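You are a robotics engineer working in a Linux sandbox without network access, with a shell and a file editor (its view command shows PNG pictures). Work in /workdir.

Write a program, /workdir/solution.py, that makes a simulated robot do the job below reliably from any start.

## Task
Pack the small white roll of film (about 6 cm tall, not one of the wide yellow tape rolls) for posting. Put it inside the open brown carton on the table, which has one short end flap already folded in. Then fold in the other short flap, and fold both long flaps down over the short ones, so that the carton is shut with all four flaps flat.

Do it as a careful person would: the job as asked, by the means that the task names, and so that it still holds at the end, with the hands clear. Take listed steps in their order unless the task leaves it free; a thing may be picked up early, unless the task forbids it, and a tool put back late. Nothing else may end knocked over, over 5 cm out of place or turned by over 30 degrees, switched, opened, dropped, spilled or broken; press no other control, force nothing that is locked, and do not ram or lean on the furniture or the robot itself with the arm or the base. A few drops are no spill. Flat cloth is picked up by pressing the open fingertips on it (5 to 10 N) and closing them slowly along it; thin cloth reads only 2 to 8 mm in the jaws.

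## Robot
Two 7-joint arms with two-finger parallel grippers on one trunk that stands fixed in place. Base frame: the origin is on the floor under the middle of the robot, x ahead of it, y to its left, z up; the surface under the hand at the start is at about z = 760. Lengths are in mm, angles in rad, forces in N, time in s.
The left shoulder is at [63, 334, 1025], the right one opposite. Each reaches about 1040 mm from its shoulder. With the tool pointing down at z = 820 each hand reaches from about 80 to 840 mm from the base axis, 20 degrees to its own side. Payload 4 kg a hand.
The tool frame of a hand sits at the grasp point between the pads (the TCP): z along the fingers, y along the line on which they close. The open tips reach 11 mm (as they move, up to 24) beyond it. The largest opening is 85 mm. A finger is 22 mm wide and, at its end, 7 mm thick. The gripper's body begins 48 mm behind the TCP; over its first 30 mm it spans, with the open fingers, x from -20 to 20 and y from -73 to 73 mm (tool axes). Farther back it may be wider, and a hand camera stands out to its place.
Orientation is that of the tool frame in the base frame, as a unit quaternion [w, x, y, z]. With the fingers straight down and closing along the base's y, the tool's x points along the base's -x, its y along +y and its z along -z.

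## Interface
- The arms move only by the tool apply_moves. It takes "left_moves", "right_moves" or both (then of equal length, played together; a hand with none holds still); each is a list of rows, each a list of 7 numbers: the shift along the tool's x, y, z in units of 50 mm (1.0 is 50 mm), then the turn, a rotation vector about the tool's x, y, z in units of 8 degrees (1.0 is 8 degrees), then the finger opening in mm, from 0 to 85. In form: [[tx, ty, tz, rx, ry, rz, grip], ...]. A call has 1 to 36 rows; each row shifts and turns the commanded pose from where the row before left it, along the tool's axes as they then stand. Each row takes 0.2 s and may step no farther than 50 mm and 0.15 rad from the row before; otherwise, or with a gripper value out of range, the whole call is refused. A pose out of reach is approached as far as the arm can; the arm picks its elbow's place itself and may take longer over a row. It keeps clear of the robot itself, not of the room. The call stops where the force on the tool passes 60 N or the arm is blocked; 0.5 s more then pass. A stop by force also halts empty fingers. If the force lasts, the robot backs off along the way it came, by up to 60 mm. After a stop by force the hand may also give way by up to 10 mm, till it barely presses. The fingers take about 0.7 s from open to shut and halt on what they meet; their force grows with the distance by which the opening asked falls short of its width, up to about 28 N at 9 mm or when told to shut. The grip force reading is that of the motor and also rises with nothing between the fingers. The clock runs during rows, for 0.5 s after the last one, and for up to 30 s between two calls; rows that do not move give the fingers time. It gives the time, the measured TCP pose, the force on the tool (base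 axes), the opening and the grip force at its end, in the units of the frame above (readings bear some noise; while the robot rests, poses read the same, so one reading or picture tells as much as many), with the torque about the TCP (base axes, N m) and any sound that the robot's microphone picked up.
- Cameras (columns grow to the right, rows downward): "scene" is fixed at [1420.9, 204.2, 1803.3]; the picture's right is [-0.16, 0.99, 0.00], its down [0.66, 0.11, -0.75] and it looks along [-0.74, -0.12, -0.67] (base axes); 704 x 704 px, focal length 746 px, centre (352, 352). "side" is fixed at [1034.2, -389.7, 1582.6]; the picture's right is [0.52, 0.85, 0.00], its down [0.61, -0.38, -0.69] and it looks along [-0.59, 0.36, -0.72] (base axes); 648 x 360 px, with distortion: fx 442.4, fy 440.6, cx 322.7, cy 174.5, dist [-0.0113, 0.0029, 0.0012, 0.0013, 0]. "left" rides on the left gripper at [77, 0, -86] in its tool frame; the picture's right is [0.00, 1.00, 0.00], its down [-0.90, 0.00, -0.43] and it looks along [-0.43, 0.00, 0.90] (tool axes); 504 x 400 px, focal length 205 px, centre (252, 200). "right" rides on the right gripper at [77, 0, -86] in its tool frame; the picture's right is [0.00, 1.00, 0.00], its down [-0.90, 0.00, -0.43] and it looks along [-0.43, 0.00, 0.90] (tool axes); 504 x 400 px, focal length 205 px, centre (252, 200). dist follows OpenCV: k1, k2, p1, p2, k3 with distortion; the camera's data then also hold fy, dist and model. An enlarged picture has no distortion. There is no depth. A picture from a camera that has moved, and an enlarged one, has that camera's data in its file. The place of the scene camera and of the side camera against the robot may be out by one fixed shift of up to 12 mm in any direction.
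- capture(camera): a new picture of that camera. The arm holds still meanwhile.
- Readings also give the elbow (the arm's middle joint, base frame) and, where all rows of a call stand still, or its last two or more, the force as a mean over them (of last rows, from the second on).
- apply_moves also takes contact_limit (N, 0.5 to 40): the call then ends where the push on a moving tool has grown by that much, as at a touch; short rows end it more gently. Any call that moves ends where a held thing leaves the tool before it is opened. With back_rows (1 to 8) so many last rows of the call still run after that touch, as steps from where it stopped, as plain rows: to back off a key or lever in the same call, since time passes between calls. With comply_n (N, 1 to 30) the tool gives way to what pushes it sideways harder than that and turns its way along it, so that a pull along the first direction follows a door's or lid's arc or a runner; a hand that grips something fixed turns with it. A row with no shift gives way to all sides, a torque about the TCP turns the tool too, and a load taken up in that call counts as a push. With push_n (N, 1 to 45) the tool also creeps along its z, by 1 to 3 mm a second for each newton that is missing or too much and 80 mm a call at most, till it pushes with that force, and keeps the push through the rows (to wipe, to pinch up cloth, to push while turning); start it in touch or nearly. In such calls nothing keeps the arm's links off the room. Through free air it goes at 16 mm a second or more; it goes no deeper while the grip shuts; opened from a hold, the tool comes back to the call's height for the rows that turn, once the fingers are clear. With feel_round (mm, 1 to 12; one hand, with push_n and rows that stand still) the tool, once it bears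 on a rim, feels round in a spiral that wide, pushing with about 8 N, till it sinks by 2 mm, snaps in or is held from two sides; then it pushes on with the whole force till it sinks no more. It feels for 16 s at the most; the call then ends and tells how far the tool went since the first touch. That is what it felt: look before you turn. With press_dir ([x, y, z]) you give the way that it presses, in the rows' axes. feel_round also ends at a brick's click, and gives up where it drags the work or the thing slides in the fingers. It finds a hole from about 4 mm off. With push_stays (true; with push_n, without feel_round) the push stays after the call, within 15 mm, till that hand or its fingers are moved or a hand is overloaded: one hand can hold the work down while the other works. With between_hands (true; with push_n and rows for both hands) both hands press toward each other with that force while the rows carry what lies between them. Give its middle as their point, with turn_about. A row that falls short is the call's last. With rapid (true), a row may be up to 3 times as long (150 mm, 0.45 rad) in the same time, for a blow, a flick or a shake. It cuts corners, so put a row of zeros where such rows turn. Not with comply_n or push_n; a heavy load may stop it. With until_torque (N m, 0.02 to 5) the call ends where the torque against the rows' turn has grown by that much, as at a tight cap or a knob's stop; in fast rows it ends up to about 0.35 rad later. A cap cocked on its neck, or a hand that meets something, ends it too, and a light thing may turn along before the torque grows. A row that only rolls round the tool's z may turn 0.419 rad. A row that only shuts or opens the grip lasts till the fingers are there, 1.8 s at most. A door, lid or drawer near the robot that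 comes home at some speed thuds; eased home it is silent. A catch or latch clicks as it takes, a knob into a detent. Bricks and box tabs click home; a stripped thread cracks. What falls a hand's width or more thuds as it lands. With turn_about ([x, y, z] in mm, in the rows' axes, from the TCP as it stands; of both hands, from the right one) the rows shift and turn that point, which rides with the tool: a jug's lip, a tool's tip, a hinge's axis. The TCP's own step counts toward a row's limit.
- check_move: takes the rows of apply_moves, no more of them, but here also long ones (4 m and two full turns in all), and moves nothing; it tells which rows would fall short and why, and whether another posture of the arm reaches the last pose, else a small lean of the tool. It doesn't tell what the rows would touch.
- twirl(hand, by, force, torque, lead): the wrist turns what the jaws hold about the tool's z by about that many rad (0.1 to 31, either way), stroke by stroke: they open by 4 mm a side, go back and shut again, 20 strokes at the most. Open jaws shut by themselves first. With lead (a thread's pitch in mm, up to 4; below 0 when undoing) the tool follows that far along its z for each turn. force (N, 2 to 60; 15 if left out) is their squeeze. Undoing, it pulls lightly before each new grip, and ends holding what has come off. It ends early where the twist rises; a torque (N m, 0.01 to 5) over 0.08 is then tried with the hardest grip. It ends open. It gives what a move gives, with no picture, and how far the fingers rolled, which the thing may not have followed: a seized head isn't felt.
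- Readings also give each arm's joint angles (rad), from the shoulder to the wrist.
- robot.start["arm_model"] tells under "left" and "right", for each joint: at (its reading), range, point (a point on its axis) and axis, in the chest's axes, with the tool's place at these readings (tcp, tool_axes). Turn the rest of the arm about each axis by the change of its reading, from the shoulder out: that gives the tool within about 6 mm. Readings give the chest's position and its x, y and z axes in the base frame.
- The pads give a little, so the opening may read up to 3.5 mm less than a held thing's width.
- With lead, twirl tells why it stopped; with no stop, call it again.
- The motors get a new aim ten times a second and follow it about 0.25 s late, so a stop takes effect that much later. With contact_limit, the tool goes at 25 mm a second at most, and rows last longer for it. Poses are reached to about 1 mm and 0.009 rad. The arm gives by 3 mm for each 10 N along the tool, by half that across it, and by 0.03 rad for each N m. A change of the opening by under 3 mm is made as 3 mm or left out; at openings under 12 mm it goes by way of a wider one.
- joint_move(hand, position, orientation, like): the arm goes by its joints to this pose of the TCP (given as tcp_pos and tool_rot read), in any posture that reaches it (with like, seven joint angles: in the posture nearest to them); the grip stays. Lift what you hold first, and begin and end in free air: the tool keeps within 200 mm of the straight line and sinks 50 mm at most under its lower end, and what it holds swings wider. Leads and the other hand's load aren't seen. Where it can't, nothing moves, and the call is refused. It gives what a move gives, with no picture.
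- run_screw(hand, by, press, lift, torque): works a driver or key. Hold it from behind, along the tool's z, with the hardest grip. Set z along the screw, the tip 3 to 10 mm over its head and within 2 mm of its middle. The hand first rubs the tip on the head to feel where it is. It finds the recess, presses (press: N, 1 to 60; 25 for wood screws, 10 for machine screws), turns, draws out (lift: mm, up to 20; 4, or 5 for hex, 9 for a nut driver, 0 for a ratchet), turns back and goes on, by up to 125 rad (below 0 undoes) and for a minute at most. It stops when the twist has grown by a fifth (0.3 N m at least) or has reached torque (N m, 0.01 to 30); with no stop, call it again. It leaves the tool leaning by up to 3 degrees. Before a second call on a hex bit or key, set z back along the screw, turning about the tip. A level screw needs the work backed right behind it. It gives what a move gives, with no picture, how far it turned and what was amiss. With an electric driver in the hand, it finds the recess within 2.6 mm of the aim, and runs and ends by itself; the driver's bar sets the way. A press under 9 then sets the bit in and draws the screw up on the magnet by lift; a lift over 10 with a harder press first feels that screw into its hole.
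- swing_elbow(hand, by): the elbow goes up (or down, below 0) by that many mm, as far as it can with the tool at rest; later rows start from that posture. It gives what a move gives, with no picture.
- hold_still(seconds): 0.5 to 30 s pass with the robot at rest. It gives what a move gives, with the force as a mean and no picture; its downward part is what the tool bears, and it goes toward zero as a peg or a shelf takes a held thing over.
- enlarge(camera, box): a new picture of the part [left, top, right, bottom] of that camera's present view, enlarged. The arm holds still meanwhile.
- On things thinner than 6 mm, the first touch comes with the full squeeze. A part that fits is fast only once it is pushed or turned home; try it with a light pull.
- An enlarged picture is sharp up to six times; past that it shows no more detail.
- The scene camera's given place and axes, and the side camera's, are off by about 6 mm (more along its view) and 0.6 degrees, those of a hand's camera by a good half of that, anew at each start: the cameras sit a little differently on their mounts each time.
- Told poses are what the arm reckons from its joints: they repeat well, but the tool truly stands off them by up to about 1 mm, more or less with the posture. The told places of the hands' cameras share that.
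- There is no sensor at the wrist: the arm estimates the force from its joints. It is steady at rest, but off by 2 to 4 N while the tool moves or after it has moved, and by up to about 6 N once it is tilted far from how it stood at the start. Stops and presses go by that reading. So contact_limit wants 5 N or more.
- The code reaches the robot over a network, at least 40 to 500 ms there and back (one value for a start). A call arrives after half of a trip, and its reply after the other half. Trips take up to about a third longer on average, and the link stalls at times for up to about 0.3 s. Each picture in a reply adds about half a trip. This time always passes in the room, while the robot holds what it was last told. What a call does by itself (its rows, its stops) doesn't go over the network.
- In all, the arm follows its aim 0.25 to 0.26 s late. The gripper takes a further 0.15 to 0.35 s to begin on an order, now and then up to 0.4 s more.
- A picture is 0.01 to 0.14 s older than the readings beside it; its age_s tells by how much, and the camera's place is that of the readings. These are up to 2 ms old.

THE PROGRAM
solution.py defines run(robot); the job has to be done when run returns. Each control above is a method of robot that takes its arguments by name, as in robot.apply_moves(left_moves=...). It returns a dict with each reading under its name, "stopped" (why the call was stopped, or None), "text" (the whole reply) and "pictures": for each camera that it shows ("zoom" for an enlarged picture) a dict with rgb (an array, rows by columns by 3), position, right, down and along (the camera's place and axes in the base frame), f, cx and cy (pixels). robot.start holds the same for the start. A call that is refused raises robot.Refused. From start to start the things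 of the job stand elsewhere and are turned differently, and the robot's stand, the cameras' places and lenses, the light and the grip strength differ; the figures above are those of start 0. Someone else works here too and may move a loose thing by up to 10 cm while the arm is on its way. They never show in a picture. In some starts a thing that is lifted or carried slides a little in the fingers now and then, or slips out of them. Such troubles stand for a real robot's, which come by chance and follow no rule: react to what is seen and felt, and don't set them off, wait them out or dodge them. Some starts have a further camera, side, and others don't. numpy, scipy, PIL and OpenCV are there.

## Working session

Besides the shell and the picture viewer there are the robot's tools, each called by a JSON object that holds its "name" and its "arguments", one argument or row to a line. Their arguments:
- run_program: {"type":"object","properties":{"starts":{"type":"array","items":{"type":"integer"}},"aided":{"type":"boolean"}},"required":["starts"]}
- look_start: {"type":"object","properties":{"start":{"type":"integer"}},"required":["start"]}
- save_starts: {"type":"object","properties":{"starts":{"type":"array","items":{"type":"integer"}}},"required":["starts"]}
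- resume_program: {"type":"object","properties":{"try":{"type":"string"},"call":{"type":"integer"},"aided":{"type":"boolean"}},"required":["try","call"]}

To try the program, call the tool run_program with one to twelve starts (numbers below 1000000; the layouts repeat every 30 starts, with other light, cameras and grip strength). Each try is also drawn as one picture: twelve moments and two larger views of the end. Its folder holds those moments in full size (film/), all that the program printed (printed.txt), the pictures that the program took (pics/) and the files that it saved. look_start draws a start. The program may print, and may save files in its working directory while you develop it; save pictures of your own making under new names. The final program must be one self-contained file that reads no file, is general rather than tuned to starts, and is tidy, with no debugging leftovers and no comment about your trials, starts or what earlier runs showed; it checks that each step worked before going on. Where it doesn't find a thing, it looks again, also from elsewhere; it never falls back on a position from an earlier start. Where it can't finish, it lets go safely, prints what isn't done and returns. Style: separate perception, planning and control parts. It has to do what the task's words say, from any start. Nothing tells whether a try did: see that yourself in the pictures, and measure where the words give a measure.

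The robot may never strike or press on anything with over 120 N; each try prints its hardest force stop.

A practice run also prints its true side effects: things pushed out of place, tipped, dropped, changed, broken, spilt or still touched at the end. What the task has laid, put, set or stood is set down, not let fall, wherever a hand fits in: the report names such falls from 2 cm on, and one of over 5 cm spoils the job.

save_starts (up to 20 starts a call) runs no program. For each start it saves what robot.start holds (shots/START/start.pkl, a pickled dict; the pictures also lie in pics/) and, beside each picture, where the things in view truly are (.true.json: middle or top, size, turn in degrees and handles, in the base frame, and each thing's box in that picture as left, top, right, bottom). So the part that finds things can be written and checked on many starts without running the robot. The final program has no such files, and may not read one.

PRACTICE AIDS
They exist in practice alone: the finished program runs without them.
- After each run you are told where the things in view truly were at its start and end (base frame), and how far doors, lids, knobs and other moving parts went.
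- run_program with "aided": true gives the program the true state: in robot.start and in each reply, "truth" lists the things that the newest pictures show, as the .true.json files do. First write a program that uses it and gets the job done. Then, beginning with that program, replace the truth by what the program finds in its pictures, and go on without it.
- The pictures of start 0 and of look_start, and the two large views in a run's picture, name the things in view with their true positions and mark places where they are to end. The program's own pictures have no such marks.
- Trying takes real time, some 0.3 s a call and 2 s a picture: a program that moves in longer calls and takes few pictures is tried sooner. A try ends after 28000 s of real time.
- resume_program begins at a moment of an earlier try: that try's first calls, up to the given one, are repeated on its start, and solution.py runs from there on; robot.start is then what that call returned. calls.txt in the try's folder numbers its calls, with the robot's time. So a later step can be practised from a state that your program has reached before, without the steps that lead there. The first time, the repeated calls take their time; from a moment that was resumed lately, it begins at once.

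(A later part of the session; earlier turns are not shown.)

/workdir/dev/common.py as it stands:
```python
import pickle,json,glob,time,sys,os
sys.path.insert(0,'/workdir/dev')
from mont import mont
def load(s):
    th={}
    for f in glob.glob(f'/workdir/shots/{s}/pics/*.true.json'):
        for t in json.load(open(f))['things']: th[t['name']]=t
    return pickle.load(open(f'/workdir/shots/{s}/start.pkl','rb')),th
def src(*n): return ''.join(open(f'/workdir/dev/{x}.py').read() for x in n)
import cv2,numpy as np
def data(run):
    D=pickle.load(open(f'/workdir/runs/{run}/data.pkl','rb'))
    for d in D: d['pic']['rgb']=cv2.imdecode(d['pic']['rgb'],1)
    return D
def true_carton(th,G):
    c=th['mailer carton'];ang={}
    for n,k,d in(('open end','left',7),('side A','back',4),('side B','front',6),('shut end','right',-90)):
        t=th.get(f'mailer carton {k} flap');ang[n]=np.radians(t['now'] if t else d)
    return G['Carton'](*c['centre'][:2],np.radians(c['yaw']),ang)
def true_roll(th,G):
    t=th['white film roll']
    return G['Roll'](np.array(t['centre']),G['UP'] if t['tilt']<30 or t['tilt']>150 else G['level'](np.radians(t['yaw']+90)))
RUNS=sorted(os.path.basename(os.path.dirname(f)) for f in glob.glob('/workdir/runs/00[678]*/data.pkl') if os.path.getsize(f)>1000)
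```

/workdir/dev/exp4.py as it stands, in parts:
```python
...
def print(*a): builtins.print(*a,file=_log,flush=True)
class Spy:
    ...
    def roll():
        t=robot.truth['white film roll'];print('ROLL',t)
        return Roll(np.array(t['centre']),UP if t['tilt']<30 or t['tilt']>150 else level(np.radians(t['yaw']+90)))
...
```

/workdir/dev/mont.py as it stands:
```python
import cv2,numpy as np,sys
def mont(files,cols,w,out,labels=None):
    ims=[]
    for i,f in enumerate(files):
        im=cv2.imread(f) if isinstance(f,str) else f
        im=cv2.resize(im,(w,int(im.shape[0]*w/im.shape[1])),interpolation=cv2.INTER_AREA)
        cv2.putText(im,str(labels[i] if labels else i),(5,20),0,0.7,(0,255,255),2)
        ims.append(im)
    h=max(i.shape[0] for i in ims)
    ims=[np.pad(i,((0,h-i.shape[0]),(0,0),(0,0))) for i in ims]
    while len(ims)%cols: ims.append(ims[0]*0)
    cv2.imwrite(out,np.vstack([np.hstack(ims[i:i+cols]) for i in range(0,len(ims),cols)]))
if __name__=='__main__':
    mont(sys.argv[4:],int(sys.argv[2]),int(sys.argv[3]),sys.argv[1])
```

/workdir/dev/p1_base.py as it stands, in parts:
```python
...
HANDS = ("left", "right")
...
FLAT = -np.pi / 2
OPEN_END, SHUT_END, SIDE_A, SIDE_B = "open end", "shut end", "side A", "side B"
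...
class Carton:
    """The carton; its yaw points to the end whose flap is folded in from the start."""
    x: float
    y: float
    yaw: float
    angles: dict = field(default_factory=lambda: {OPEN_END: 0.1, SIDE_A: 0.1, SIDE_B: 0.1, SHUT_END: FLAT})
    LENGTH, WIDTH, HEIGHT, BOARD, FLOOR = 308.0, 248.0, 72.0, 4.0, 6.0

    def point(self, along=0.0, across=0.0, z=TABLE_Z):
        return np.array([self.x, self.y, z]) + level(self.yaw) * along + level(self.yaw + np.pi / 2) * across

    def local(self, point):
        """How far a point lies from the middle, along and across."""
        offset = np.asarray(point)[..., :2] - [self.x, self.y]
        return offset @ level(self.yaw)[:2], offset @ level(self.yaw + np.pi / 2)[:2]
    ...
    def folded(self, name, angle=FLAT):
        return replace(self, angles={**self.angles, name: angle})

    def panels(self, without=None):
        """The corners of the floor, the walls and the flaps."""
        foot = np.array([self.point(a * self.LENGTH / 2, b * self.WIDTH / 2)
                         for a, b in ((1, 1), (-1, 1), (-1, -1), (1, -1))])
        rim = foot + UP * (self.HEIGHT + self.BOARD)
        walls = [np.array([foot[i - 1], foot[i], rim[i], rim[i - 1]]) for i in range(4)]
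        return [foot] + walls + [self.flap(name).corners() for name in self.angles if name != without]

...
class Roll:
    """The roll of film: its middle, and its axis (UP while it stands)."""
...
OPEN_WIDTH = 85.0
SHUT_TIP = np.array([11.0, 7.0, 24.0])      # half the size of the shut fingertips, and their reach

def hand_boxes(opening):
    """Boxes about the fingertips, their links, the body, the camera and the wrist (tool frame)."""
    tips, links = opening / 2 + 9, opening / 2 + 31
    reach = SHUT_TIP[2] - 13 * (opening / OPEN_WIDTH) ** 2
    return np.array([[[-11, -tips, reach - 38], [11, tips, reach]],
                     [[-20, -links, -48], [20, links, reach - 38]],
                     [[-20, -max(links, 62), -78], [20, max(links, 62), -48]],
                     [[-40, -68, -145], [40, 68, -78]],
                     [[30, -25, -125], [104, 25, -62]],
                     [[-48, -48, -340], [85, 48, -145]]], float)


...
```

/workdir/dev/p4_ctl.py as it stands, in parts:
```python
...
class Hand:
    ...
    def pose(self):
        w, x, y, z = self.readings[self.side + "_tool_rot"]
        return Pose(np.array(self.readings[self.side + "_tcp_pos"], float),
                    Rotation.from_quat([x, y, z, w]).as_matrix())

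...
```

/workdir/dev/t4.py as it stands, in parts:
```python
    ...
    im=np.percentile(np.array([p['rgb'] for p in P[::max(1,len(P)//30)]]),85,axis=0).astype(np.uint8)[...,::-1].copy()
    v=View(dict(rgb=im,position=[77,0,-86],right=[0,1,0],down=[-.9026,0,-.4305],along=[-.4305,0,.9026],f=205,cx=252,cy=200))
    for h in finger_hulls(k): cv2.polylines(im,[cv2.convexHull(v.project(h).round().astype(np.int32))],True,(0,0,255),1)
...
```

View /workdir/dev/a.png

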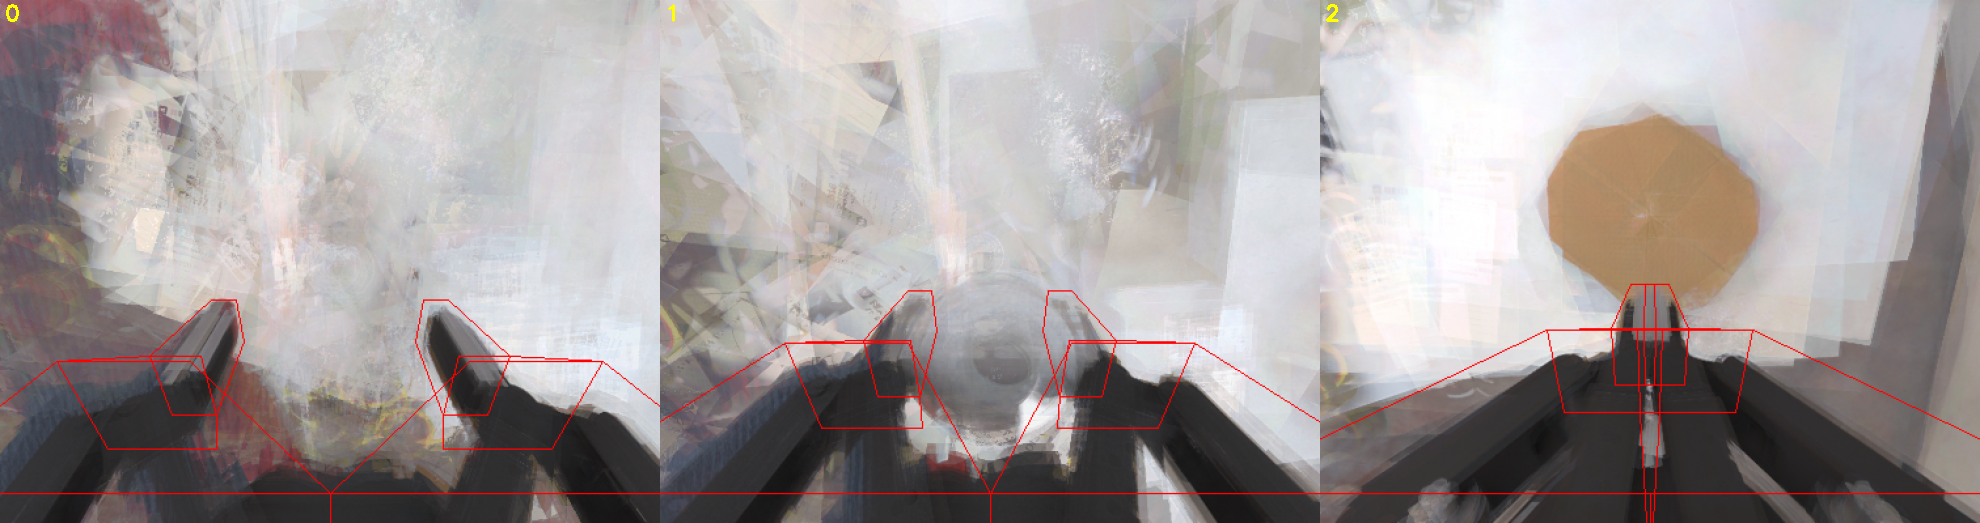

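```bash
cd /workdir/dev; python - <<'E'
s=open('p1_base.py').read()
s=s.replace('''def hand_boxes(opening):
    """Boxes about the fingertips, their links, the body, the camera and the wrist (tool frame)."""
    tips, links = opening / 2 + 9, opening / 2 + 31
    reach = SHUT_TIP[2] - 13 * (opening / OPEN_WIDTH) ** 2
''','''def finger_reach(opening):
    """How far the fingertips reach beyond the TCP."""
    return SHUT_TIP[2] - 13 * (opening / OPEN_WIDTH) ** 2


def finger_blocks(pose, opening):
    """The corners of the parts of the gripper that stand in its own camera's view."""
    gap, reach = opening / 2, finger_reach(opening)
    spans = [((gap - 1, gap + 9), (-60, reach)), ((gap - 6, gap + 40), (-70, reach - 44)), ((0, 95), (-78, -49))]
    return [pose.place + np.array([[x, side * y, z] for x in (-12, 13) for y in ys for z in zs]) @ pose.axes.T
            for ys, zs in spans for side in (-1, 1)]


def hand_boxes(opening):
    """Boxes about the fingertips, their links, the body, the camera and the wrist (tool frame)."""
    tips, links, reach = opening / 2 + 9, opening / 2 + 31, finger_reach(opening)
''')
open('p1_base.py','w').write(s)
E
cat > p2_view.py <<'E'

# ======================================================================================
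# Perception: pictures
# ======================================================================================

def ramp(value, zero, one):
    """0 up to `zero`, rising evenly to 1 at `one`."""
    return np.clip((value - zero) / (one - zero), 0, 1)


class View:
    """A picture with its camera, and the images derived from it; `blocks` are what hides the scene."""

    def __init__(self, picture, blocks=()):
        self.rgb = np.ascontiguousarray(picture["rgb"], dtype=np.uint8)
        self.height, self.width = self.rgb.shape[:2]
        self.place = np.array(picture["position"], float)
        self.axes = np.column_stack([picture["right"], picture["down"], picture["along"]])
        self.focal = np.array([picture["f"], picture.get("fy", picture["f"])], float)
        self.middle = np.array([picture["cx"], picture["cy"]], float) - 0.5
        self.distortion = picture.get("dist")
        self.free = 1 - self.cover(blocks)
        self._edges = {}

    def project(self, points):
        local = (np.asarray(points) - self.place) @ self.axes
        flat = np.clip(local[..., :2] / np.maximum(local[..., 2:], 1.0), -6, 6)
        if self.distortion is not None:
            k1, k2, p1, p2, k3 = self.distortion
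            x, y = flat[..., 0], flat[..., 1]
            r2 = np.minimum(x * x + y * y, 1.5)
            gain = 1 + r2 * (k1 + r2 * (k2 + r2 * k3))
            flat = np.stack([x * gain + 2 * p1 * x * y + p2 * (r2 + 2 * x * x),
                             y * gain + 2 * p2 * x * y + p1 * (r2 + 2 * y * y)], axis=-1)
        return flat * self.focal + self.middle

    def on_level(self, pixel, z):
        """The point at height z that shows at a pixel."""
        ray = self.axes @ [*((np.asarray(pixel) - self.middle) / self.focal), 1.0]
        return self.place + ray * (z - self.place[2]) / min(ray[2], -1e-3)

    def scale(self, point):
        """Pixels to the mm at a point."""
        return self.focal[0] / max((point - self.place) @ self.axes[:, 2], 40)

    def cover(self, shapes):
        """An image that is 1 where convex shapes show, each given by its corners."""
        image = np.zeros((self.height, self.width), np.float32)
        for corners in shapes:
            cv2.fillConvexPoly(image, cv2.convexHull(np.round(self.project(corners) * 16).astype(np.int32)), 1, shift=4)
        return image

    @cached_property
    def colour(self):
        """Brightness (1 is the picture's white), redness and yellowness (0 is its grey) as three images."""
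        smooth = cv2.GaussianBlur(self.rgb.astype(np.float32), (0, 0), 0.6)
        light, logs = smooth.mean(axis=2), np.log(smooth + 4)
        hue = logs[..., :2] - logs[..., 1:]
        grey = (abs(hue).max(axis=2) < 0.14) & (light > 60) & (light < 245)
        if grey.sum() > 500:
            hue = hue - np.median(hue[grey], axis=0)
        return np.float32([light / max(np.percentile(light, 97), 150), hue[..., 0], hue[..., 1]])

    @cached_property
    def brown(self):
        """Above 0 where a pixel has the colour of brown board, below where it has not, 0 where it can't be told."""
        light, red, yellow = self.colour
        fits = ramp(yellow, 0.08, 0.19) * ramp(yellow, 0.62, 0.46) * ramp(red, 0.04, 0.12) * ramp(red - yellow, 0.14, 0.04)
        return (2 * fits - 1) * ramp(light, 0.05, 0.15) * self.free

    @cached_property
    def board(self):
        """The pixels of the largest brown patch."""
        patches, count = ndimage.label(self.brown > 0.3)
        return patches == 1 + np.bincount(patches.ravel(), minlength=count + 2)[1:].argmax()

    @cached_property
    def pale(self):
        """1 where a pixel is white or a light grey."""
        light, red, yellow = self.colour
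        return ramp(np.hypot(red, yellow), 0.16, 0.07) * ramp(light, 0.16, 0.32)

    def edges(self, blur):
        """The edges as vectors of twice their normal's angle, 1 long on a clear edge; then `free`."""
        blur = 2 ** (round(2 * np.log2(max(blur, 0.7))) / 2)
        if blur not in self._edges:
            light, red, yellow = self.colour
            doubled = 0
            for image in (np.log(light + 0.15), red * ramp(light, 0.1, 0.4), yellow * ramp(light, 0.1, 0.4)):
                dy, dx = np.gradient(cv2.GaussianBlur(image, (0, 0), blur) * np.hypot(blur, 0.9))
                doubled = doubled + (dx + 1j * dy) ** 2
            strength = np.sqrt(abs(doubled))
            peak = ndimage.maximum_filter(strength, 2 * round(1.5 * blur) + 1)
            doubled = doubled / (peak ** 2 + 0.02 ** 2) * self.free
            self._edges[blur] = np.dstack([doubled.real, doubled.imag, self.free]).astype(np.float32)
        return self._edges[blur]


def sample(image, pixels):
    """The values of an image at pixels given as rows by columns by 2; 0 outside it."""
    return cv2.remap(image, pixels.astype(np.float32), None, cv2.INTER_LINEAR)

E
cat > p2b_carton.py <<'E'

# ======================================================================================
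# Perception: the carton, by fitting its outline to what is brown
# ======================================================================================

def carton_match(view, carton):
    """How well the carton's outline fits the brown patch: near 1 when it does, 0 or less when not."""
    return float(np.vdot(view.cover(carton.panels()), view.brown)) / max(np.count_nonzero(view.board), 1000)


def fit_carton_place(view, carton, reach=20.0):
    """The carton shifted and turned so as to fit a view; `reach` is about how far it may be off."""
    def moved(by):
        return replace(carton, x=carton.x + by[0], y=carton.y + by[1], yaw=carton.yaw + by[2] / 180)

    simplex = np.vstack([np.zeros(3), np.eye(3) * reach])
    result = optimize.minimize(lambda by: -carton_match(view, moved(by)), simplex[0], method="Nelder-Mead",
                               options={"initial_simplex": simplex, "xatol": 0.5, "fatol": 1e-3, "maxfev": 150})
    return moved(result.x)


def search_carton(view, angles):
    """The carton with these flap angles that fits a view best, wherever it stands; None if nothing is brown."""
    if np.count_nonzero(view.board) < 1000:
        return None

    def middle(image):
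        moments = cv2.moments(np.float32(image))
        return view.on_level(np.array([moments["m10"], moments["m01"]]) / max(moments["m00"], 1), Carton.TOP)

    target, guesses = middle(view.board), []
    for yaw in np.radians(np.arange(0, 360, 15)):
        guess = Carton(*target[:2], yaw, angles)
        shift = target - middle(view.cover(guess.panels()) * view.free)
        guesses.append(Carton(*(target + shift)[:2], yaw, angles))
    guesses.sort(key=lambda guess: -carton_match(view, guess))
    return max((fit_carton_place(view, guess) for guess in guesses[:5]), key=lambda fit: carton_match(view, fit))


def fit_flaps(carton, close_view, far_views):
    """The carton with its flaps at the angles that the views show; a flap that does not show keeps its angle.

    The far cameras' places are known less well, so each has the carton placed for itself.
    """
    placed = [(close_view, carton)] + [(view, fit_carton_place(view, carton)) for view in far_views]
    placed = placed[:1] + [(view, fit) for view, fit in placed[1:] if carton_match(view, fit) > 0.6]
    for name, known in carton.angles.items():
        def merit(angle):
            angles = carton.folded(name, angle).angles
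            match = sum(carton_match(view, replace(fit, angles=angles)) for view, fit in placed)
            return match - 0.008 * abs(angle - known)

        rough = max([known, *np.linspace(FLAT, 1.0, 18)], key=merit)
        carton = carton.folded(name, max(np.maximum(rough + np.linspace(-0.09, 0.09, 7), FLAT), key=merit))
    return carton


def measure_carton(carton, close_view, far_views):
    """The carton as a view from above shows it, starting from what was known of it; None if it does not fit."""
    options = [fit_carton_place(close_view, carton)]
    if carton_match(close_view, options[0]) < 0.93:
        options.append(search_carton(close_view, carton.angles) or carton)
    carton = max(options, key=lambda fit: carton_match(close_view, fit))
    carton = fit_carton_place(close_view, fit_flaps(carton, close_view, far_views), reach=4)
    return carton if carton_match(close_view, carton) > 0.85 else None

E
sed -i 's/    LENGTH, WIDTH, HEIGHT, BOARD, FLOOR = 308.0, 248.0, 72.0, 4.0, 6.0/&\n    TOP = TABLE_Z + HEIGHT/' p1_base.py
cat >> common.py <<'E'
def mkview(d,G,opening=None):
    p=d['pic']
    if d['cam'] not in('left','right'): return G['View'](p)
    A=np.column_stack([p['right'],p['down'],p['along']]);T=np.column_stack([[0,1,0],[-.9026,0,-.4305],[-.4305,0,.9026]])
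    ax=A@T.T;pose=G['Pose'](np.array(p['position'])-ax@[77,0,-86],ax)
    o=opening if opening is not None else {'over':57,'held':57,'lost0':50,'side A':0,'open end':0,'side B':0,'released':76,'released2':76}.get(d['tag'],85)
    v=G['View'](p,G['finger_blocks'](pose,o));v.pose=pose
    return v
E
cat > t5.py <<'E'
from common import *
exec(src('p1_base','p2_view','p2b_carton'))
np.set_printoptions(precision=1,suppress=True,linewidth=150)
def err(k,K): return np.array([k.x-K.x,k.y-K.y,np.degrees((k.yaw-K.yaw+np.pi)%(2*np.pi)-np.pi)])
for s in range(40):
    st,th=load(s);K=true_carton(th,globals());o=[]
    for cam in('scene','side'):
        t=time.time();v=View(st['pictures'][cam]);k=search_carton(v,Carton(0,0,0).angles)
        o.append(f'{cam} {err(k,K)} {carton_match(v,k):.2f} {time.time()-t:.1f}s' if k else 'None')
    print(s,*o)
E
python t5.py
```

```text
0 scene [-23.   -9.5  -0. ] 0.98 0.5s side [ 1.6 -1.2  1.1] 0.95 0.5s
1 scene [-5.2  2.7  0.3] 0.95 0.6s side [-5.9  5.   0.2] 0.97 0.4s
2 scene [ 3.  -4.5  0.2] 0.97 0.4s side [-16.8   5.4  -0.4] 0.97 0.3s
3 scene [-22.   12.5   1.2] 0.95 0.3s side [-5.3 -1.2  0.1] 0.97 0.3s
4 scene [16.8 -2.1 -0.5] 0.98 0.4s side [ 6.7 -0.3 -0.2] 0.97 0.4s
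5 scene [  2.9 -18.7  -0.3] 0.97 0.6s side [-8.3 -5.3  0.5] 0.97 0.5s
6 scene [10.8 -6.9 -0.8] 0.97 0.5s side [-17.4   4.8   1.6] 0.95 0.4s
7 scene [-1.3 -5.7 -0.8] 0.97 0.5s side [-4.9  8.3  0.2] 0.96 0.4s
8 scene [-10.5  -2.9  -0.6] 0.97 0.4s side [-11.6   0.8  -0.4] 0.96 0.5s
9 scene [-4.  10.  -1.2] 0.96 0.5s side [ 1.2 -9.3  1.4] 0.93 0.4s
10 scene [-15.2   5.   -0.2] 0.98 0.5s side [-8.2  8.  -2.3] 0.95 0.3s
11 scene [12.8  1.7 -0.5] 0.98 0.4s side [3.4 7.9 0.8] 0.95 0.4s
12 scene [ 8.6  4.4 -0.3] 1.28 0.4s side [-12.2 -13.2   0.1] 0.97 0.3s
13 scene [-27.2  -1.7   0.6] 0.98 0.3s side [-22.7 -14.3   0. ] 0.98 0.3s
14 scene [ 6.2 -3.3  1.6] 0.97 0.3s side [ -5.2 -12.1   0.4] 0.97 0.3s
15 scene [-14.2  -5.8   1. ] 0.97 0.3s side [-12.1 -17.1  -0.1] 0.98 0.3s
16 scene [-5.9 -3.5 -0. ] 0.97 0.3s side [-11.4   2.2  -0.4] 0.96 0.3s
17 scene [ 2.5 15.1 -0.7] 0.98 0.3s side [ 0.6  3.3 -1.2] 0.82 0.3s
18 scene [ -9.2 -13.9   0.5] 0.98 0.3s side [-12.1   5.7  -0.3] 0.98 0.3s
19 scene [ -7.5 -11.2  -0.4] 0.98 0.3s side [-6.5  1.7 -0.6] 0.96 0.3s
20 scene [-5.6 -1.9 -0.6] 0.95 0.3s side [-9.7 -4.4 -0.8] 0.97 0.3s
21 scene [-12.5 -11.7   0.9] 0.97 0.5s side [-3.2  4.3 -0.3] 0.96 0.4s
22 scene [ 2.1 -9.4 -0.4] 0.98 0.5s side [-2.6  8.1  0.1] 0.97 0.4s
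23 scene [ -7.1 -10.1  -0.5] 0.97 0.5s side [ -3.9 -10.    0.1] 0.96 0.4s
24 scene [ -4.4 -20.6   0.6] 0.98 0.3s side [ -2.8 -11.2   0.6] 0.96 0.3s
25 scene [ 3.3  5.1 -0.7] 0.95 0.3s side [-2.2 -2.6 -0.3] 0.98 0.3s
26 scene [ 9.1  2.9 -0.5] 0.92 0.4s side [ 2.6 14.7 -0.4] 0.97 0.3s
27 scene [-9.2 -5.2 -1.2] 0.95 0.3s side [-6.2 -4.1  1.1] 0.95 0.3s
28 scene [-1.9 -8.8 -0.1] 0.97 0.3s side [-15.1  -3.7  -0.7] 0.96 0.3s
29 scene [-7.4 12.   0. ] 0.98 0.3s side [-9.5  2.6  3.4] 0.94 0.3s
30 scene [ 3.6 16.3  0.6] 0.97 0.3s side [-14.8   9.    0.4] 0.95 0.5s
31 scene [15.4  3.4  0.4] 0.95 0.5s side [ 2.2 -5.6  1.5] 0.97 0.4s
32 scene [-13.4  -5.9   0.3] 0.97 0.5s side [ 2.1 -0.4 -0.8] 0.94 0.5s
33 scene [ 24.5 -10.4  -0.1] 0.97 0.5s side [10.7 -3.4  0.1] 0.93 0.5s
34 scene [  1.3 -23.9  -1. ] 0.96 0.5s side [-10.5  -4.2   0.1] 0.96 0.4s
35 scene [-16.1 -13.9  -0.2] 0.98 0.5s side [ -7.4 -15.2  -0.9] 0.96 0.5s
36 scene [-18.4   7.1  -0. ] 0.99 0.5s side [ 4.   7.  -0.7] 0.81 0.5s
37 scene [-31.6  -6.3  -0.1] 0.97 0.5s side [-18.2   2.6  -1.3] 0.95 0.4s
38 scene [-18.3  -2.4  -0.6] 0.98 0.5s side [-2.2 -6.3  1.2] 0.84 0.5s
39 scene [  4.8 -10.8  -1. ] 0.95 0.5s side [-4.   6.5 -0.4] 0.96 0.4s
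```

```bash
cd /workdir/dev; cat > t6.py <<'E'
from common import *
exec(src('p1_base','p2_view','p2b_carton'))
np.set_printoptions(precision=1,suppress=True,linewidth=150)
def err(k,K): return np.array([k.x-K.x,k.y-K.y,np.degrees((k.yaw-K.yaw+np.pi)%(2*np.pi)-np.pi)])
def ang(k): return np.degrees(list(k.angles.values())).round().astype(int)
for run in RUNS:
    if run[:3]!='006': continue
    D=data(run);g=lambda tag,cams:[mkview(d,globals()) for d in D if d['tag']==tag and d['cam'] in cams]
    tr=lambda tag:true_carton([d for d in D if d['tag']==tag][-1]['truth'],globals())
    far=g('survey',('scene','side'));t=time.time()
    k=search_carton(far[0],Carton(0,0,0).angles);c=g('carton',('right',))[0]
    k=measure_carton(k,c,far);K=tr('carton');o=f'{run} {err(k,K)} {ang(k)} {carton_match(c,k):.2f} {time.time()-t:.1f}s'
    c=g('open end',('right',))[0];k2=measure_carton(k.folded(OPEN_END).folded(SIDE_A),c,[]);o+=f' | {err(k2,K)} {ang(k2)}' if k2 else ' None'
    c=g('side B',('right',))[0];k3=measure_carton(k.folded(OPEN_END).folded(SIDE_A).folded(SIDE_B),c,g('end',('scene','side')));o+=f' | {err(k3,tr("end"))} {ang(k3)} {carton_match(c,k3):.2f} {ang(tr("end"))}'
    print(o)
E
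python t6.py
```

```text
006_start10 [-3.2 -2.4 -0.6] [  6   6   4 -90] 0.98 1.1s | [ 32.1 -34.  -90.6] [-90 -90   4   9] | [-1.8 -3.8 -0.4] [-90 -90 -90 -90] 0.96 [-90 -90 -90 -90]
006_start11 [ 1.6 -4.7 -0.4] [  6   4   6 -90] 0.97 0.9s | [ 1.4  1.1 -0.3] [-54   4   6 -90] | [0.3 2.  0.3] [-90 -90 -90 -90] 0.96 [-90 -90 -90 -90]
006_start13 [ 4.4 -7.3  0.3] [  6   5   6 -90] 0.98 0.9s | [ 5.7 -5.4  0.3] [-90   5   6 -90] | [ 4.3 -5.   0.2] [-90 -90 -90 -90] 0.97 [-90 -90 -90 -90]
006_start14 [-4.6 -2.9 -0.1] [  5   4   5 -90] 0.97 0.9s | [-4.6 -3.3  0.1] [-90   4   5 -90] | [-5.7 -1.2 -0.2] [-90 -90 -90 -90] 0.95 [-90 -90 -90 -90]
006_start15 [ 3.9 -5.8 -0. ] [  7   6   6 -90] 0.98 1.1s | [ 6.9 -4.9 -0.1] [-90   7   6 -90] | [ 4.5 -2.7  0. ] [-90 -90 -90 -90] 0.98 [-90 -90 -90 -90]
006_start16 [ 2.8  9.  -0.1] [  6   6   6 -90] 0.97 0.8s | [40.3 38.1 90.2] [ 14 -88   6 -90] | [3.7 5.6 0.3] [-90 -90 -90 -90] 0.98 [-90 -90 -90 -90]
006_start2 [ 6.2 -2.5  0.4] [  6   5   5 -90] 0.97 0.9s | [ 1.9  1.6 -0.1] [-52   5   5 -90] | [-1.2 -0.6  1. ] [-90 -90 -90 -90] 0.96 [-90 -90 -90 -90]
006_start25 [-2.3  1.9 -0.6] [  6   6   5 -90] 0.98 1.0s | [22.2 38.1 89.2] [  9 -90   5 -90] | [-0.2  0.2 -0. ] [-90 -90 -90 -90] 0.96 [-90 -90 -90 -90]
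006_start28 [-4.   3.3  0.1] [  5   5   4 -90] 0.95 1.1s | [  4.5 -37.5 -89.3] [-90 -88   4   4] | [-4.8 -0.5 -0.5] [-90 -90 -90 -90] 0.93 [-90 -90 -90 -90]
006_start4 [ 1.2  3.  -0.2] [  6   5   5 -90] 0.95 1.1s | [ 21.6 -38.4 -89.5] [-90 -88   5   7] | [ 1.3 -2.3 -0.6] [-90 -90 -90 -90] 0.95 [-90 -90 -90 -90]
006_start8 [-3.2 -0.6 -0.2] [  6   5   4 -90] 0.97 1.0s | [-3.9 -0.3 -0.4] [-55   5   4 -90] | [-2.4  1.9  0.3] [-90 -90 -90 -90] 0.95 [-90 -90 -90 -90]
006_start9 [ 1.7  3.  -0.4] [  6   6   6 -90] 0.97 1.2s | [-4.7 -0.8 -0.5] [-54   5   6 -90] | [-3.4 -1.  -0.2] [-90 -90 -90 -90] 0.97 [-90 -90 -90 -90]
```

```bash
cd /workdir/dev; python - <<'E'
s=open('p2b_carton.py').read()
a=s.index('def fit_flaps')
s=s[:a]+'''def fit_flaps(carton, placed):
    """The carton with its flaps at the angles that fit best; `placed` pairs views with its place in each.

    A flap keeps its known angle unless another fits clearly better.
    """
    for name, known in carton.angles.items():
        def merit(angle):
            angles = carton.folded(name, angle).angles
            match = sum(carton_match(view, replace(place, angles=angles)) for view, place in placed)
            return match - min(0.1 * abs(angle - known), 0.03)

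        rough = max([known, *np.linspace(FLAT, 1.0, 18)], key=merit)
        carton = carton.folded(name, max(np.maximum(rough + np.linspace(-0.09, 0.09, 7), FLAT), key=merit))
    return carton


def measure_carton(carton, close_view, far_views):
    """The carton as a view from above shows it, starting from what was known of it; None if it does not fit.

    The far cameras help with the flaps alone, since their own places are known less well.
    """
    far = [(view, fit_carton_place(view, carton)) for view in far_views]
    far = [(view, place) for view, place in far if carton_match(view, place) > 0.7]
    fits = []
    for fit in (carton, fit_carton_place(close_view, carton, reach=40)):
        for _ in range(2):
            fit = fit_flaps(replace(fit, angles=carton.angles), [(close_view, fit)] + far)
            fit = fit_carton_place(close_view, fit, reach=6)
        changed = sum(abs(fit.angles[name] - angle) > 0.2 for name, angle in carton.angles.items())
        fits.append((carton_match(close_view, fit) - 0.02 * changed, fit))
    match, fit = max(fits, key=lambda option: option[0])
    return fit if match > 0.82 else None

'''
open('p2b_carton.py','w').write(s)
E
python t6.py
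cat > p2c_roll.py <<'E'

# ======================================================================================
# Perception: the roll, by its outline, its bore and its pale colour
# ======================================================================================

def unit(vectors):
    return vectors / np.maximum(np.linalg.norm(vectors, axis=-1, keepdims=True), 1e-6)


def along_edges(edges, curve):
    """For each point of closed curves: how well an edge runs along it, and the length that it shows."""
    tangent = np.roll(curve, -1, axis=1) - np.roll(curve, 1, axis=1)
    dx, dy = tangent[..., 0], tangent[..., 1]
    square = dx * dx + dy * dy + 1e-6
    found = sample(edges, curve)
    return -(found[..., 0] * (dx * dx - dy * dy) + found[..., 1] * 2 * dx * dy) / square, found[..., 2], np.sqrt(square)


def roll_terms(view, centres, axes, blur):
    sight = view.place - centres
    rise = (sight * axes).sum(axis=1, keepdims=True)
    axes, rise = axes * np.where(rise < 0, -1, 1), abs(rise)
    across = sight - rise * axes + [1e-3, 2e-3, 0]
    frame = np.stack([unit(across), np.cross(axes, unit(across)), axes], axis=1)
    graze = np.arccos(np.minimum(Roll.RADIUS / np.linalg.norm(across, axis=1, keepdims=True), 0.99))
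    end_on = (rise - Roll.HEIGHT / 2) / np.linalg.norm(sight, axis=1, keepdims=True)

    def pixels(radius, angle, height):
        local = np.stack(np.broadcast_arrays(radius * np.cos(angle), radius * np.sin(angle), height * Roll.HEIGHT / 2), axis=-1)
        return view.project(centres[:, None] + local @ frame)

    arc, line = np.linspace(0, 1, 13), np.linspace(-1, 1, 6)[1:-1]
    near_rim = graze + arc * np.where(end_on > 0, 2 * (np.pi - graze), -2 * graze)
    outline = pixels(Roll.RADIUS, np.hstack([graze * (2 * arc - 1), graze + 0 * line, near_rim, 0 * line - graze]),
                     np.hstack([0 * arc - 1, line, 0 * arc + 1, -line])[None])
    edges = view.edges(blur)
    fit, shown, length = along_edges(edges, outline)
    seen = (shown * length).sum(axis=1) / length.sum(axis=1)
    O = (fit * length).sum(axis=1) / length.sum(axis=1) / np.maximum(seen, 0.7)
    middle = outline.mean(axis=1, keepdims=True)
    inner = middle + 0.75 * (outline[:, ::2] - middle)
    free = sample(view.free, inner)
    P = (sample(view.pale, inner) * free).sum(axis=1) / (free.sum(axis=1) + 0.1)
    Lt = (sample(view.colour[0], inner) * free).sum(axis=1) / (free.sum(axis=1) + 0.1)
    ring = np.linspace(0, 2 * np.pi, 12, endpoint=False)[None]
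    one = np.ones((1, 1))
    fit, shown, length = along_edges(edges, pixels(Roll.BORE, ring, one))
    B = (fit * length).sum(axis=1) / length.sum(axis=1)
    face, hole = (sample(view.colour[0], pixels(radius, ring, one)) for radius in (20.0, 8.0))
    C = ((face - hole) / (face + 0.05))
    return dict(O=O, P=P, Lt=Lt, B=B, C=C.mean(axis=1), C2=ramp(C, 0.05, 0.35).mean(axis=1), end_on=end_on[:, 0], seen=seen)
E
cat > t7.py <<'E'
from common import *
exec(src('p1_base','p2_view','p2c_roll'))
np.set_printoptions(precision=2,suppress=True,linewidth=170)
rows={};crops=[];lab=[]
for run in RUNS:
    for d in data(run):
        if d['tag'] not in('survey','hover','pre','around','search','lost','relay','released','released2') or 'white film roll' not in d['fresh']: continue
        r=true_roll(d['truth'],globals());v=mkview(d,globals())
        if r.centre[2]<700: continue
        w=d['cam'] in HANDS;g=np.arange(-8,8.1,1) if w else np.arange(-28,28.1,2)
        c=r.centre+np.array([[x,y,0] for x in g for y in g]);T=roll_terms(v,c,np.tile(r.axis,(len(c),1)),max(.7,1.0*v.scale(r.centre)))
        i=np.argmax(T['O']+T['B']*ramp(T['end_on'],.2,.5)*.5+T['P']*.3)
        rows.setdefault((d['tag'] if w else 'fixed',bool(r.stands)),[]).append([T[k][i] for k in T]+list(abs(c[i]-r.centre)[:2]))
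        if T['O'][i]<0.45 or T['P'][i]<.7:
            p=v.project(c[i]);h=int(60*v.scale(r.centre));crops.append(cv2.resize(cv2.getRectSubPix(v.rgb[...,::-1].copy(),(2*h,2*h),tuple(map(float,p))),(160,160)));lab.append(f"{T['O'][i]:.2f} {T['P'][i]:.2f}")
print(list(T))
for k,v in sorted(rows.items()): print(k,len(v),'\n',np.percentile(v,[3,50,97],axis=0))
mont(crops[:60],12,160,'a.png',lab);print(len(crops))
E
python t7.py
```

```text
006_start10 [-2.4 -2.9 -0.4] [  6   6   6 -90] 0.97 2.2s | [-2.6 -4.6 -0.5] [-90   5   5 -90] | [-2.2 -5.4 -0.4] [-90 -90 -90 -90] 0.96 [-90 -90 -90 -90]
006_start11 [ 1.6 -4.8 -0.5] [  6   4   6 -90] 0.97 2.2s | [ 1.6  1.2 -0.5] [-90   4   6 -90] | [-0.   2.4  0.4] [-90 -90 -90 -90] 0.96 [-90 -90 -90 -90]
006_start13 [ 1.6 -5.4  0.2] [  6   4   7 -90] 0.98 2.3s | [ 2.6 -4.1  0.1] [-90   4   7 -90] | [ 4.4 -4.8  0.1] [-90 -90 -90 -90] 0.97 [-90 -90 -90 -90]
006_start14 [-4.8 -3.2 -0.1] [  5   4   5 -90] 0.97 2.5s | [-4.8 -3.5  0. ] [-90   4   5 -90] | [-6.1 -1.  -0.1] [-90 -90 -90 -90] 0.95 [-90 -90 -90 -90]
006_start15 [ 0.3 -1.3  0.1] [  7   4   9 -90] 0.98 2.4s | [ 2.1 -0.  -0.1] [-90   4   9 -90] | [ 4.4 -2.2 -0.1] [-90 -90 -90 -90] 0.98 [-90 -90 -90 -90]
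006_start16 [2.8 8.8 0.1] [  6   6   6 -90] 0.97 2.4s | [ 4.8  4.3 -0.1] [-90   5   7 -90] | [3.7 5.8 0.4] [-90 -90 -90 -90] 0.98 [-90 -90 -90 -90]
006_start2 [ 5.8 -3.   0.5] [  6   5   6 -90] 0.97 2.3s | [ 2.   1.9 -0. ] [-90   5   5 -90] | [-1.3 -0.4  0.5] [-90 -90 -90 -90] 0.96 [-90 -90 -90 -90]
006_start25 [-2.   1.9 -0.6] [  6   6   5 -90] 0.98 2.3s | [-1.2  1.2 -0.6] [-90   5   5 -90] | [-0.4  0.4 -0.3] [-90 -90 -90 -90] 0.96 [-90 -90 -90 -90]
006_start28 [-4.4  2.9  0.1] [  6   5   4 -90] 0.95 2.2s | [-8.6 -1.7 -0.3] [-90   5   2 -90] | [-7.1 -1.8 -0.1] [-90 -90 -90 -90] 0.94 [-90 -90 -90 -90]
006_start4 [ 2.1  3.5 -0.5] [  6   5   6 -90] 0.95 1.4s | [-1.  -2.4 -0.5] [-90   5   5 -90] | [ 0.1 -3.1 -0.5] [-90 -90 -90 -90] 0.95 [-90 -90 -90 -90]
006_start8 [-3.4 -1.  -0.1] [  5   6   4 -90] 0.97 1.4s | [-3.5 -0.6 -0.3] [-90   5   4 -90] | [-2.8  1.6  0. ] [-90 -90 -90 -90] 0.95 [-90 -90 -90 -90]
006_start9 [-2.5  5.4 -0.5] [  7   7   4 -90] 0.97 1.4s | [-7.1  2.5 -0.4] [-90   7   4 -90] | [-3.7 -0.8 -0.2] [-90 -90 -90 -90] 0.97 [-90 -90 -90 -90]
['O', 'P', 'Lt', 'B', 'C', 'C2', 'end_on', 'seen']
('around', False) 28 
 [[ 0.34  0.74  0.41 -0.29 -0.77  0.   -0.27  0.73  0.    0.  ]
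 [ 0.5   0.98  0.55 -0.06 -0.08  0.06 -0.17  0.81  3.5   2.  ]
 [ 0.65  0.99  0.75  0.68  0.47  0.91  0.37  0.9   7.19  6.19]]
('around', True) 67 
 [[0.3  0.94 0.51 0.14 0.51 0.99 0.54 0.87 0.   0.  ]
 [0.44 0.99 0.67 0.56 0.65 1.   0.67 1.   3.   2.  ]
 [0.7  0.99 0.89 0.79 0.72 1.   0.75 1.   6.   7.  ]]
('fixed', False) 64 
 [[ 0.29  0.76  0.51 -0.04 -0.14  0.   -0.01  1.    0.    0.  ]
 [ 0.57  0.97  0.65  0.41  0.19  0.5   0.25  1.    4.    6.  ]
 [ 0.77  0.99  0.81  0.73  0.6   1.    0.58  1.   18.88 18.  ]]
('fixed', True) 140 
 [[ 0.22  0.67  0.49  0.53  0.52  1.    0.58  1.    2.    0.  ]
 [ 0.53  0.99  0.67  0.7   0.7   1.    0.78  1.    4.    6.  ]
 [ 0.78  0.99  0.8   0.8   0.78  1.    0.93  1.   19.32 18.  ]]
('hover', False) 28 
 [[ 0.36  0.72  0.63 -0.19 -0.17  0.   -0.11  1.    0.81  0.  ]
 [ 0.62  0.99  0.75  0.13 -0.07  0.   -0.06  1.    3.    1.  ]
 [ 0.77  0.99  0.97  0.78  0.14  0.35  0.15  1.    6.    3.38]]
('hover', True) 67 
 [[0.27 0.54 0.73 0.46 0.71 1.   0.84 1.   0.   0.  ]
 [0.64 0.99 0.85 0.61 0.77 1.   0.88 1.   2.   2.  ]
 [0.77 0.99 0.91 0.78 0.8  1.   0.89 1.   6.   6.  ]]
('lost', False) 32 
 [[ 0.32  0.64  0.58  0.07 -0.21  0.   -0.08  1.    0.    0.  ]
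 [ 0.67  0.99  0.75  0.37 -0.05  0.01 -0.03  1.    3.    2.  ]
 [ 0.77  0.99  0.83  0.84  0.26  0.68  0.16  1.    6.14  6.14]]
('lost', True) 38 
 [[0.24 0.84 0.63 0.28 0.66 1.   0.83 1.   0.   0.  ]
 [0.67 0.99 0.87 0.62 0.77 1.   0.91 1.   2.   2.  ]
 [0.79 0.99 0.91 0.79 0.8  1.   0.92 1.   7.   7.89]]
('pre', False) 28 
 [[ 0.35  0.8   0.59 -0.33 -0.19  0.   -0.18  1.    0.    0.  ]
 [ 0.54  0.99  0.71 -0.02 -0.06  0.02 -0.11  1.    3.    2.  ]
 [ 0.73  0.99  0.93  0.69  0.33  0.76  0.25  1.    6.    4.  ]]
('pre', True) 67 
 [[0.23 0.79 0.65 0.36 0.68 1.   0.72 1.   0.   0.  ]
 [0.49 0.99 0.85 0.61 0.73 1.   0.79 1.   3.   2.  ]
 [0.76 0.99 0.94 0.81 0.8  1.   0.83 1.   5.   6.  ]]
('released', False) 1 
 [[ 0.72  0.99  0.98 -0.16 -0.16  0.   -0.14  1.    4.    2.  ]
 [ 0.72  0.99  0.98 -0.16 -0.16  0.   -0.14  1.    4.    2.  ]
 [ 0.72  0.99  0.98 -0.16 -0.16  0.   -0.14  1.    4.    2.  ]]
('released', True) 22 
 [[0.27 0.68 0.77 0.45 0.69 1.   0.79 1.   0.   0.  ]
 [0.48 0.98 0.86 0.66 0.74 1.   0.82 1.   2.   1.  ]
 [0.78 0.99 1.07 0.76 0.83 1.   0.86 1.   4.74 4.37]]
('released2', False) 1 
 [[ 0.77  0.99  0.63  0.39 -0.1   0.   -0.07  1.    5.    3.  ]
 [ 0.77  0.99  0.63  0.39 -0.1   0.   -0.07  1.    5.    3.  ]
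 [ 0.77  0.99  0.63  0.39 -0.1   0.   -0.07  1.    5.    3.  ]]
('released2', True) 22 
 [[0.37 0.92 0.65 0.55 0.64 1.   0.9  1.   0.   0.  ]
 [0.54 0.99 0.77 0.64 0.73 1.   0.91 1.   2.   2.  ]
 [0.77 0.99 0.86 0.76 0.82 1.   0.92 1.   5.74 4.37]]
('search', False) 27 
 [[ 0.3   0.99  0.58 -0.11 -0.13  0.   -0.07  1.    1.    0.  ]
 [ 0.56  0.99  0.75  0.33  0.04  0.15  0.08  1.    4.    1.  ]
 [ 0.74  0.99  0.82  0.84  0.38  0.93  0.24  1.    7.22  7.22]]
('search', True) 42 
 [[0.41 0.47 0.72 0.58 0.73 1.   0.84 1.   0.   0.  ]
 [0.64 0.99 0.85 0.67 0.78 1.   0.91 1.   2.   1.5 ]
 [0.81 0.99 1.04 0.83 0.84 1.   0.92 1.   7.   6.77]]
249
```

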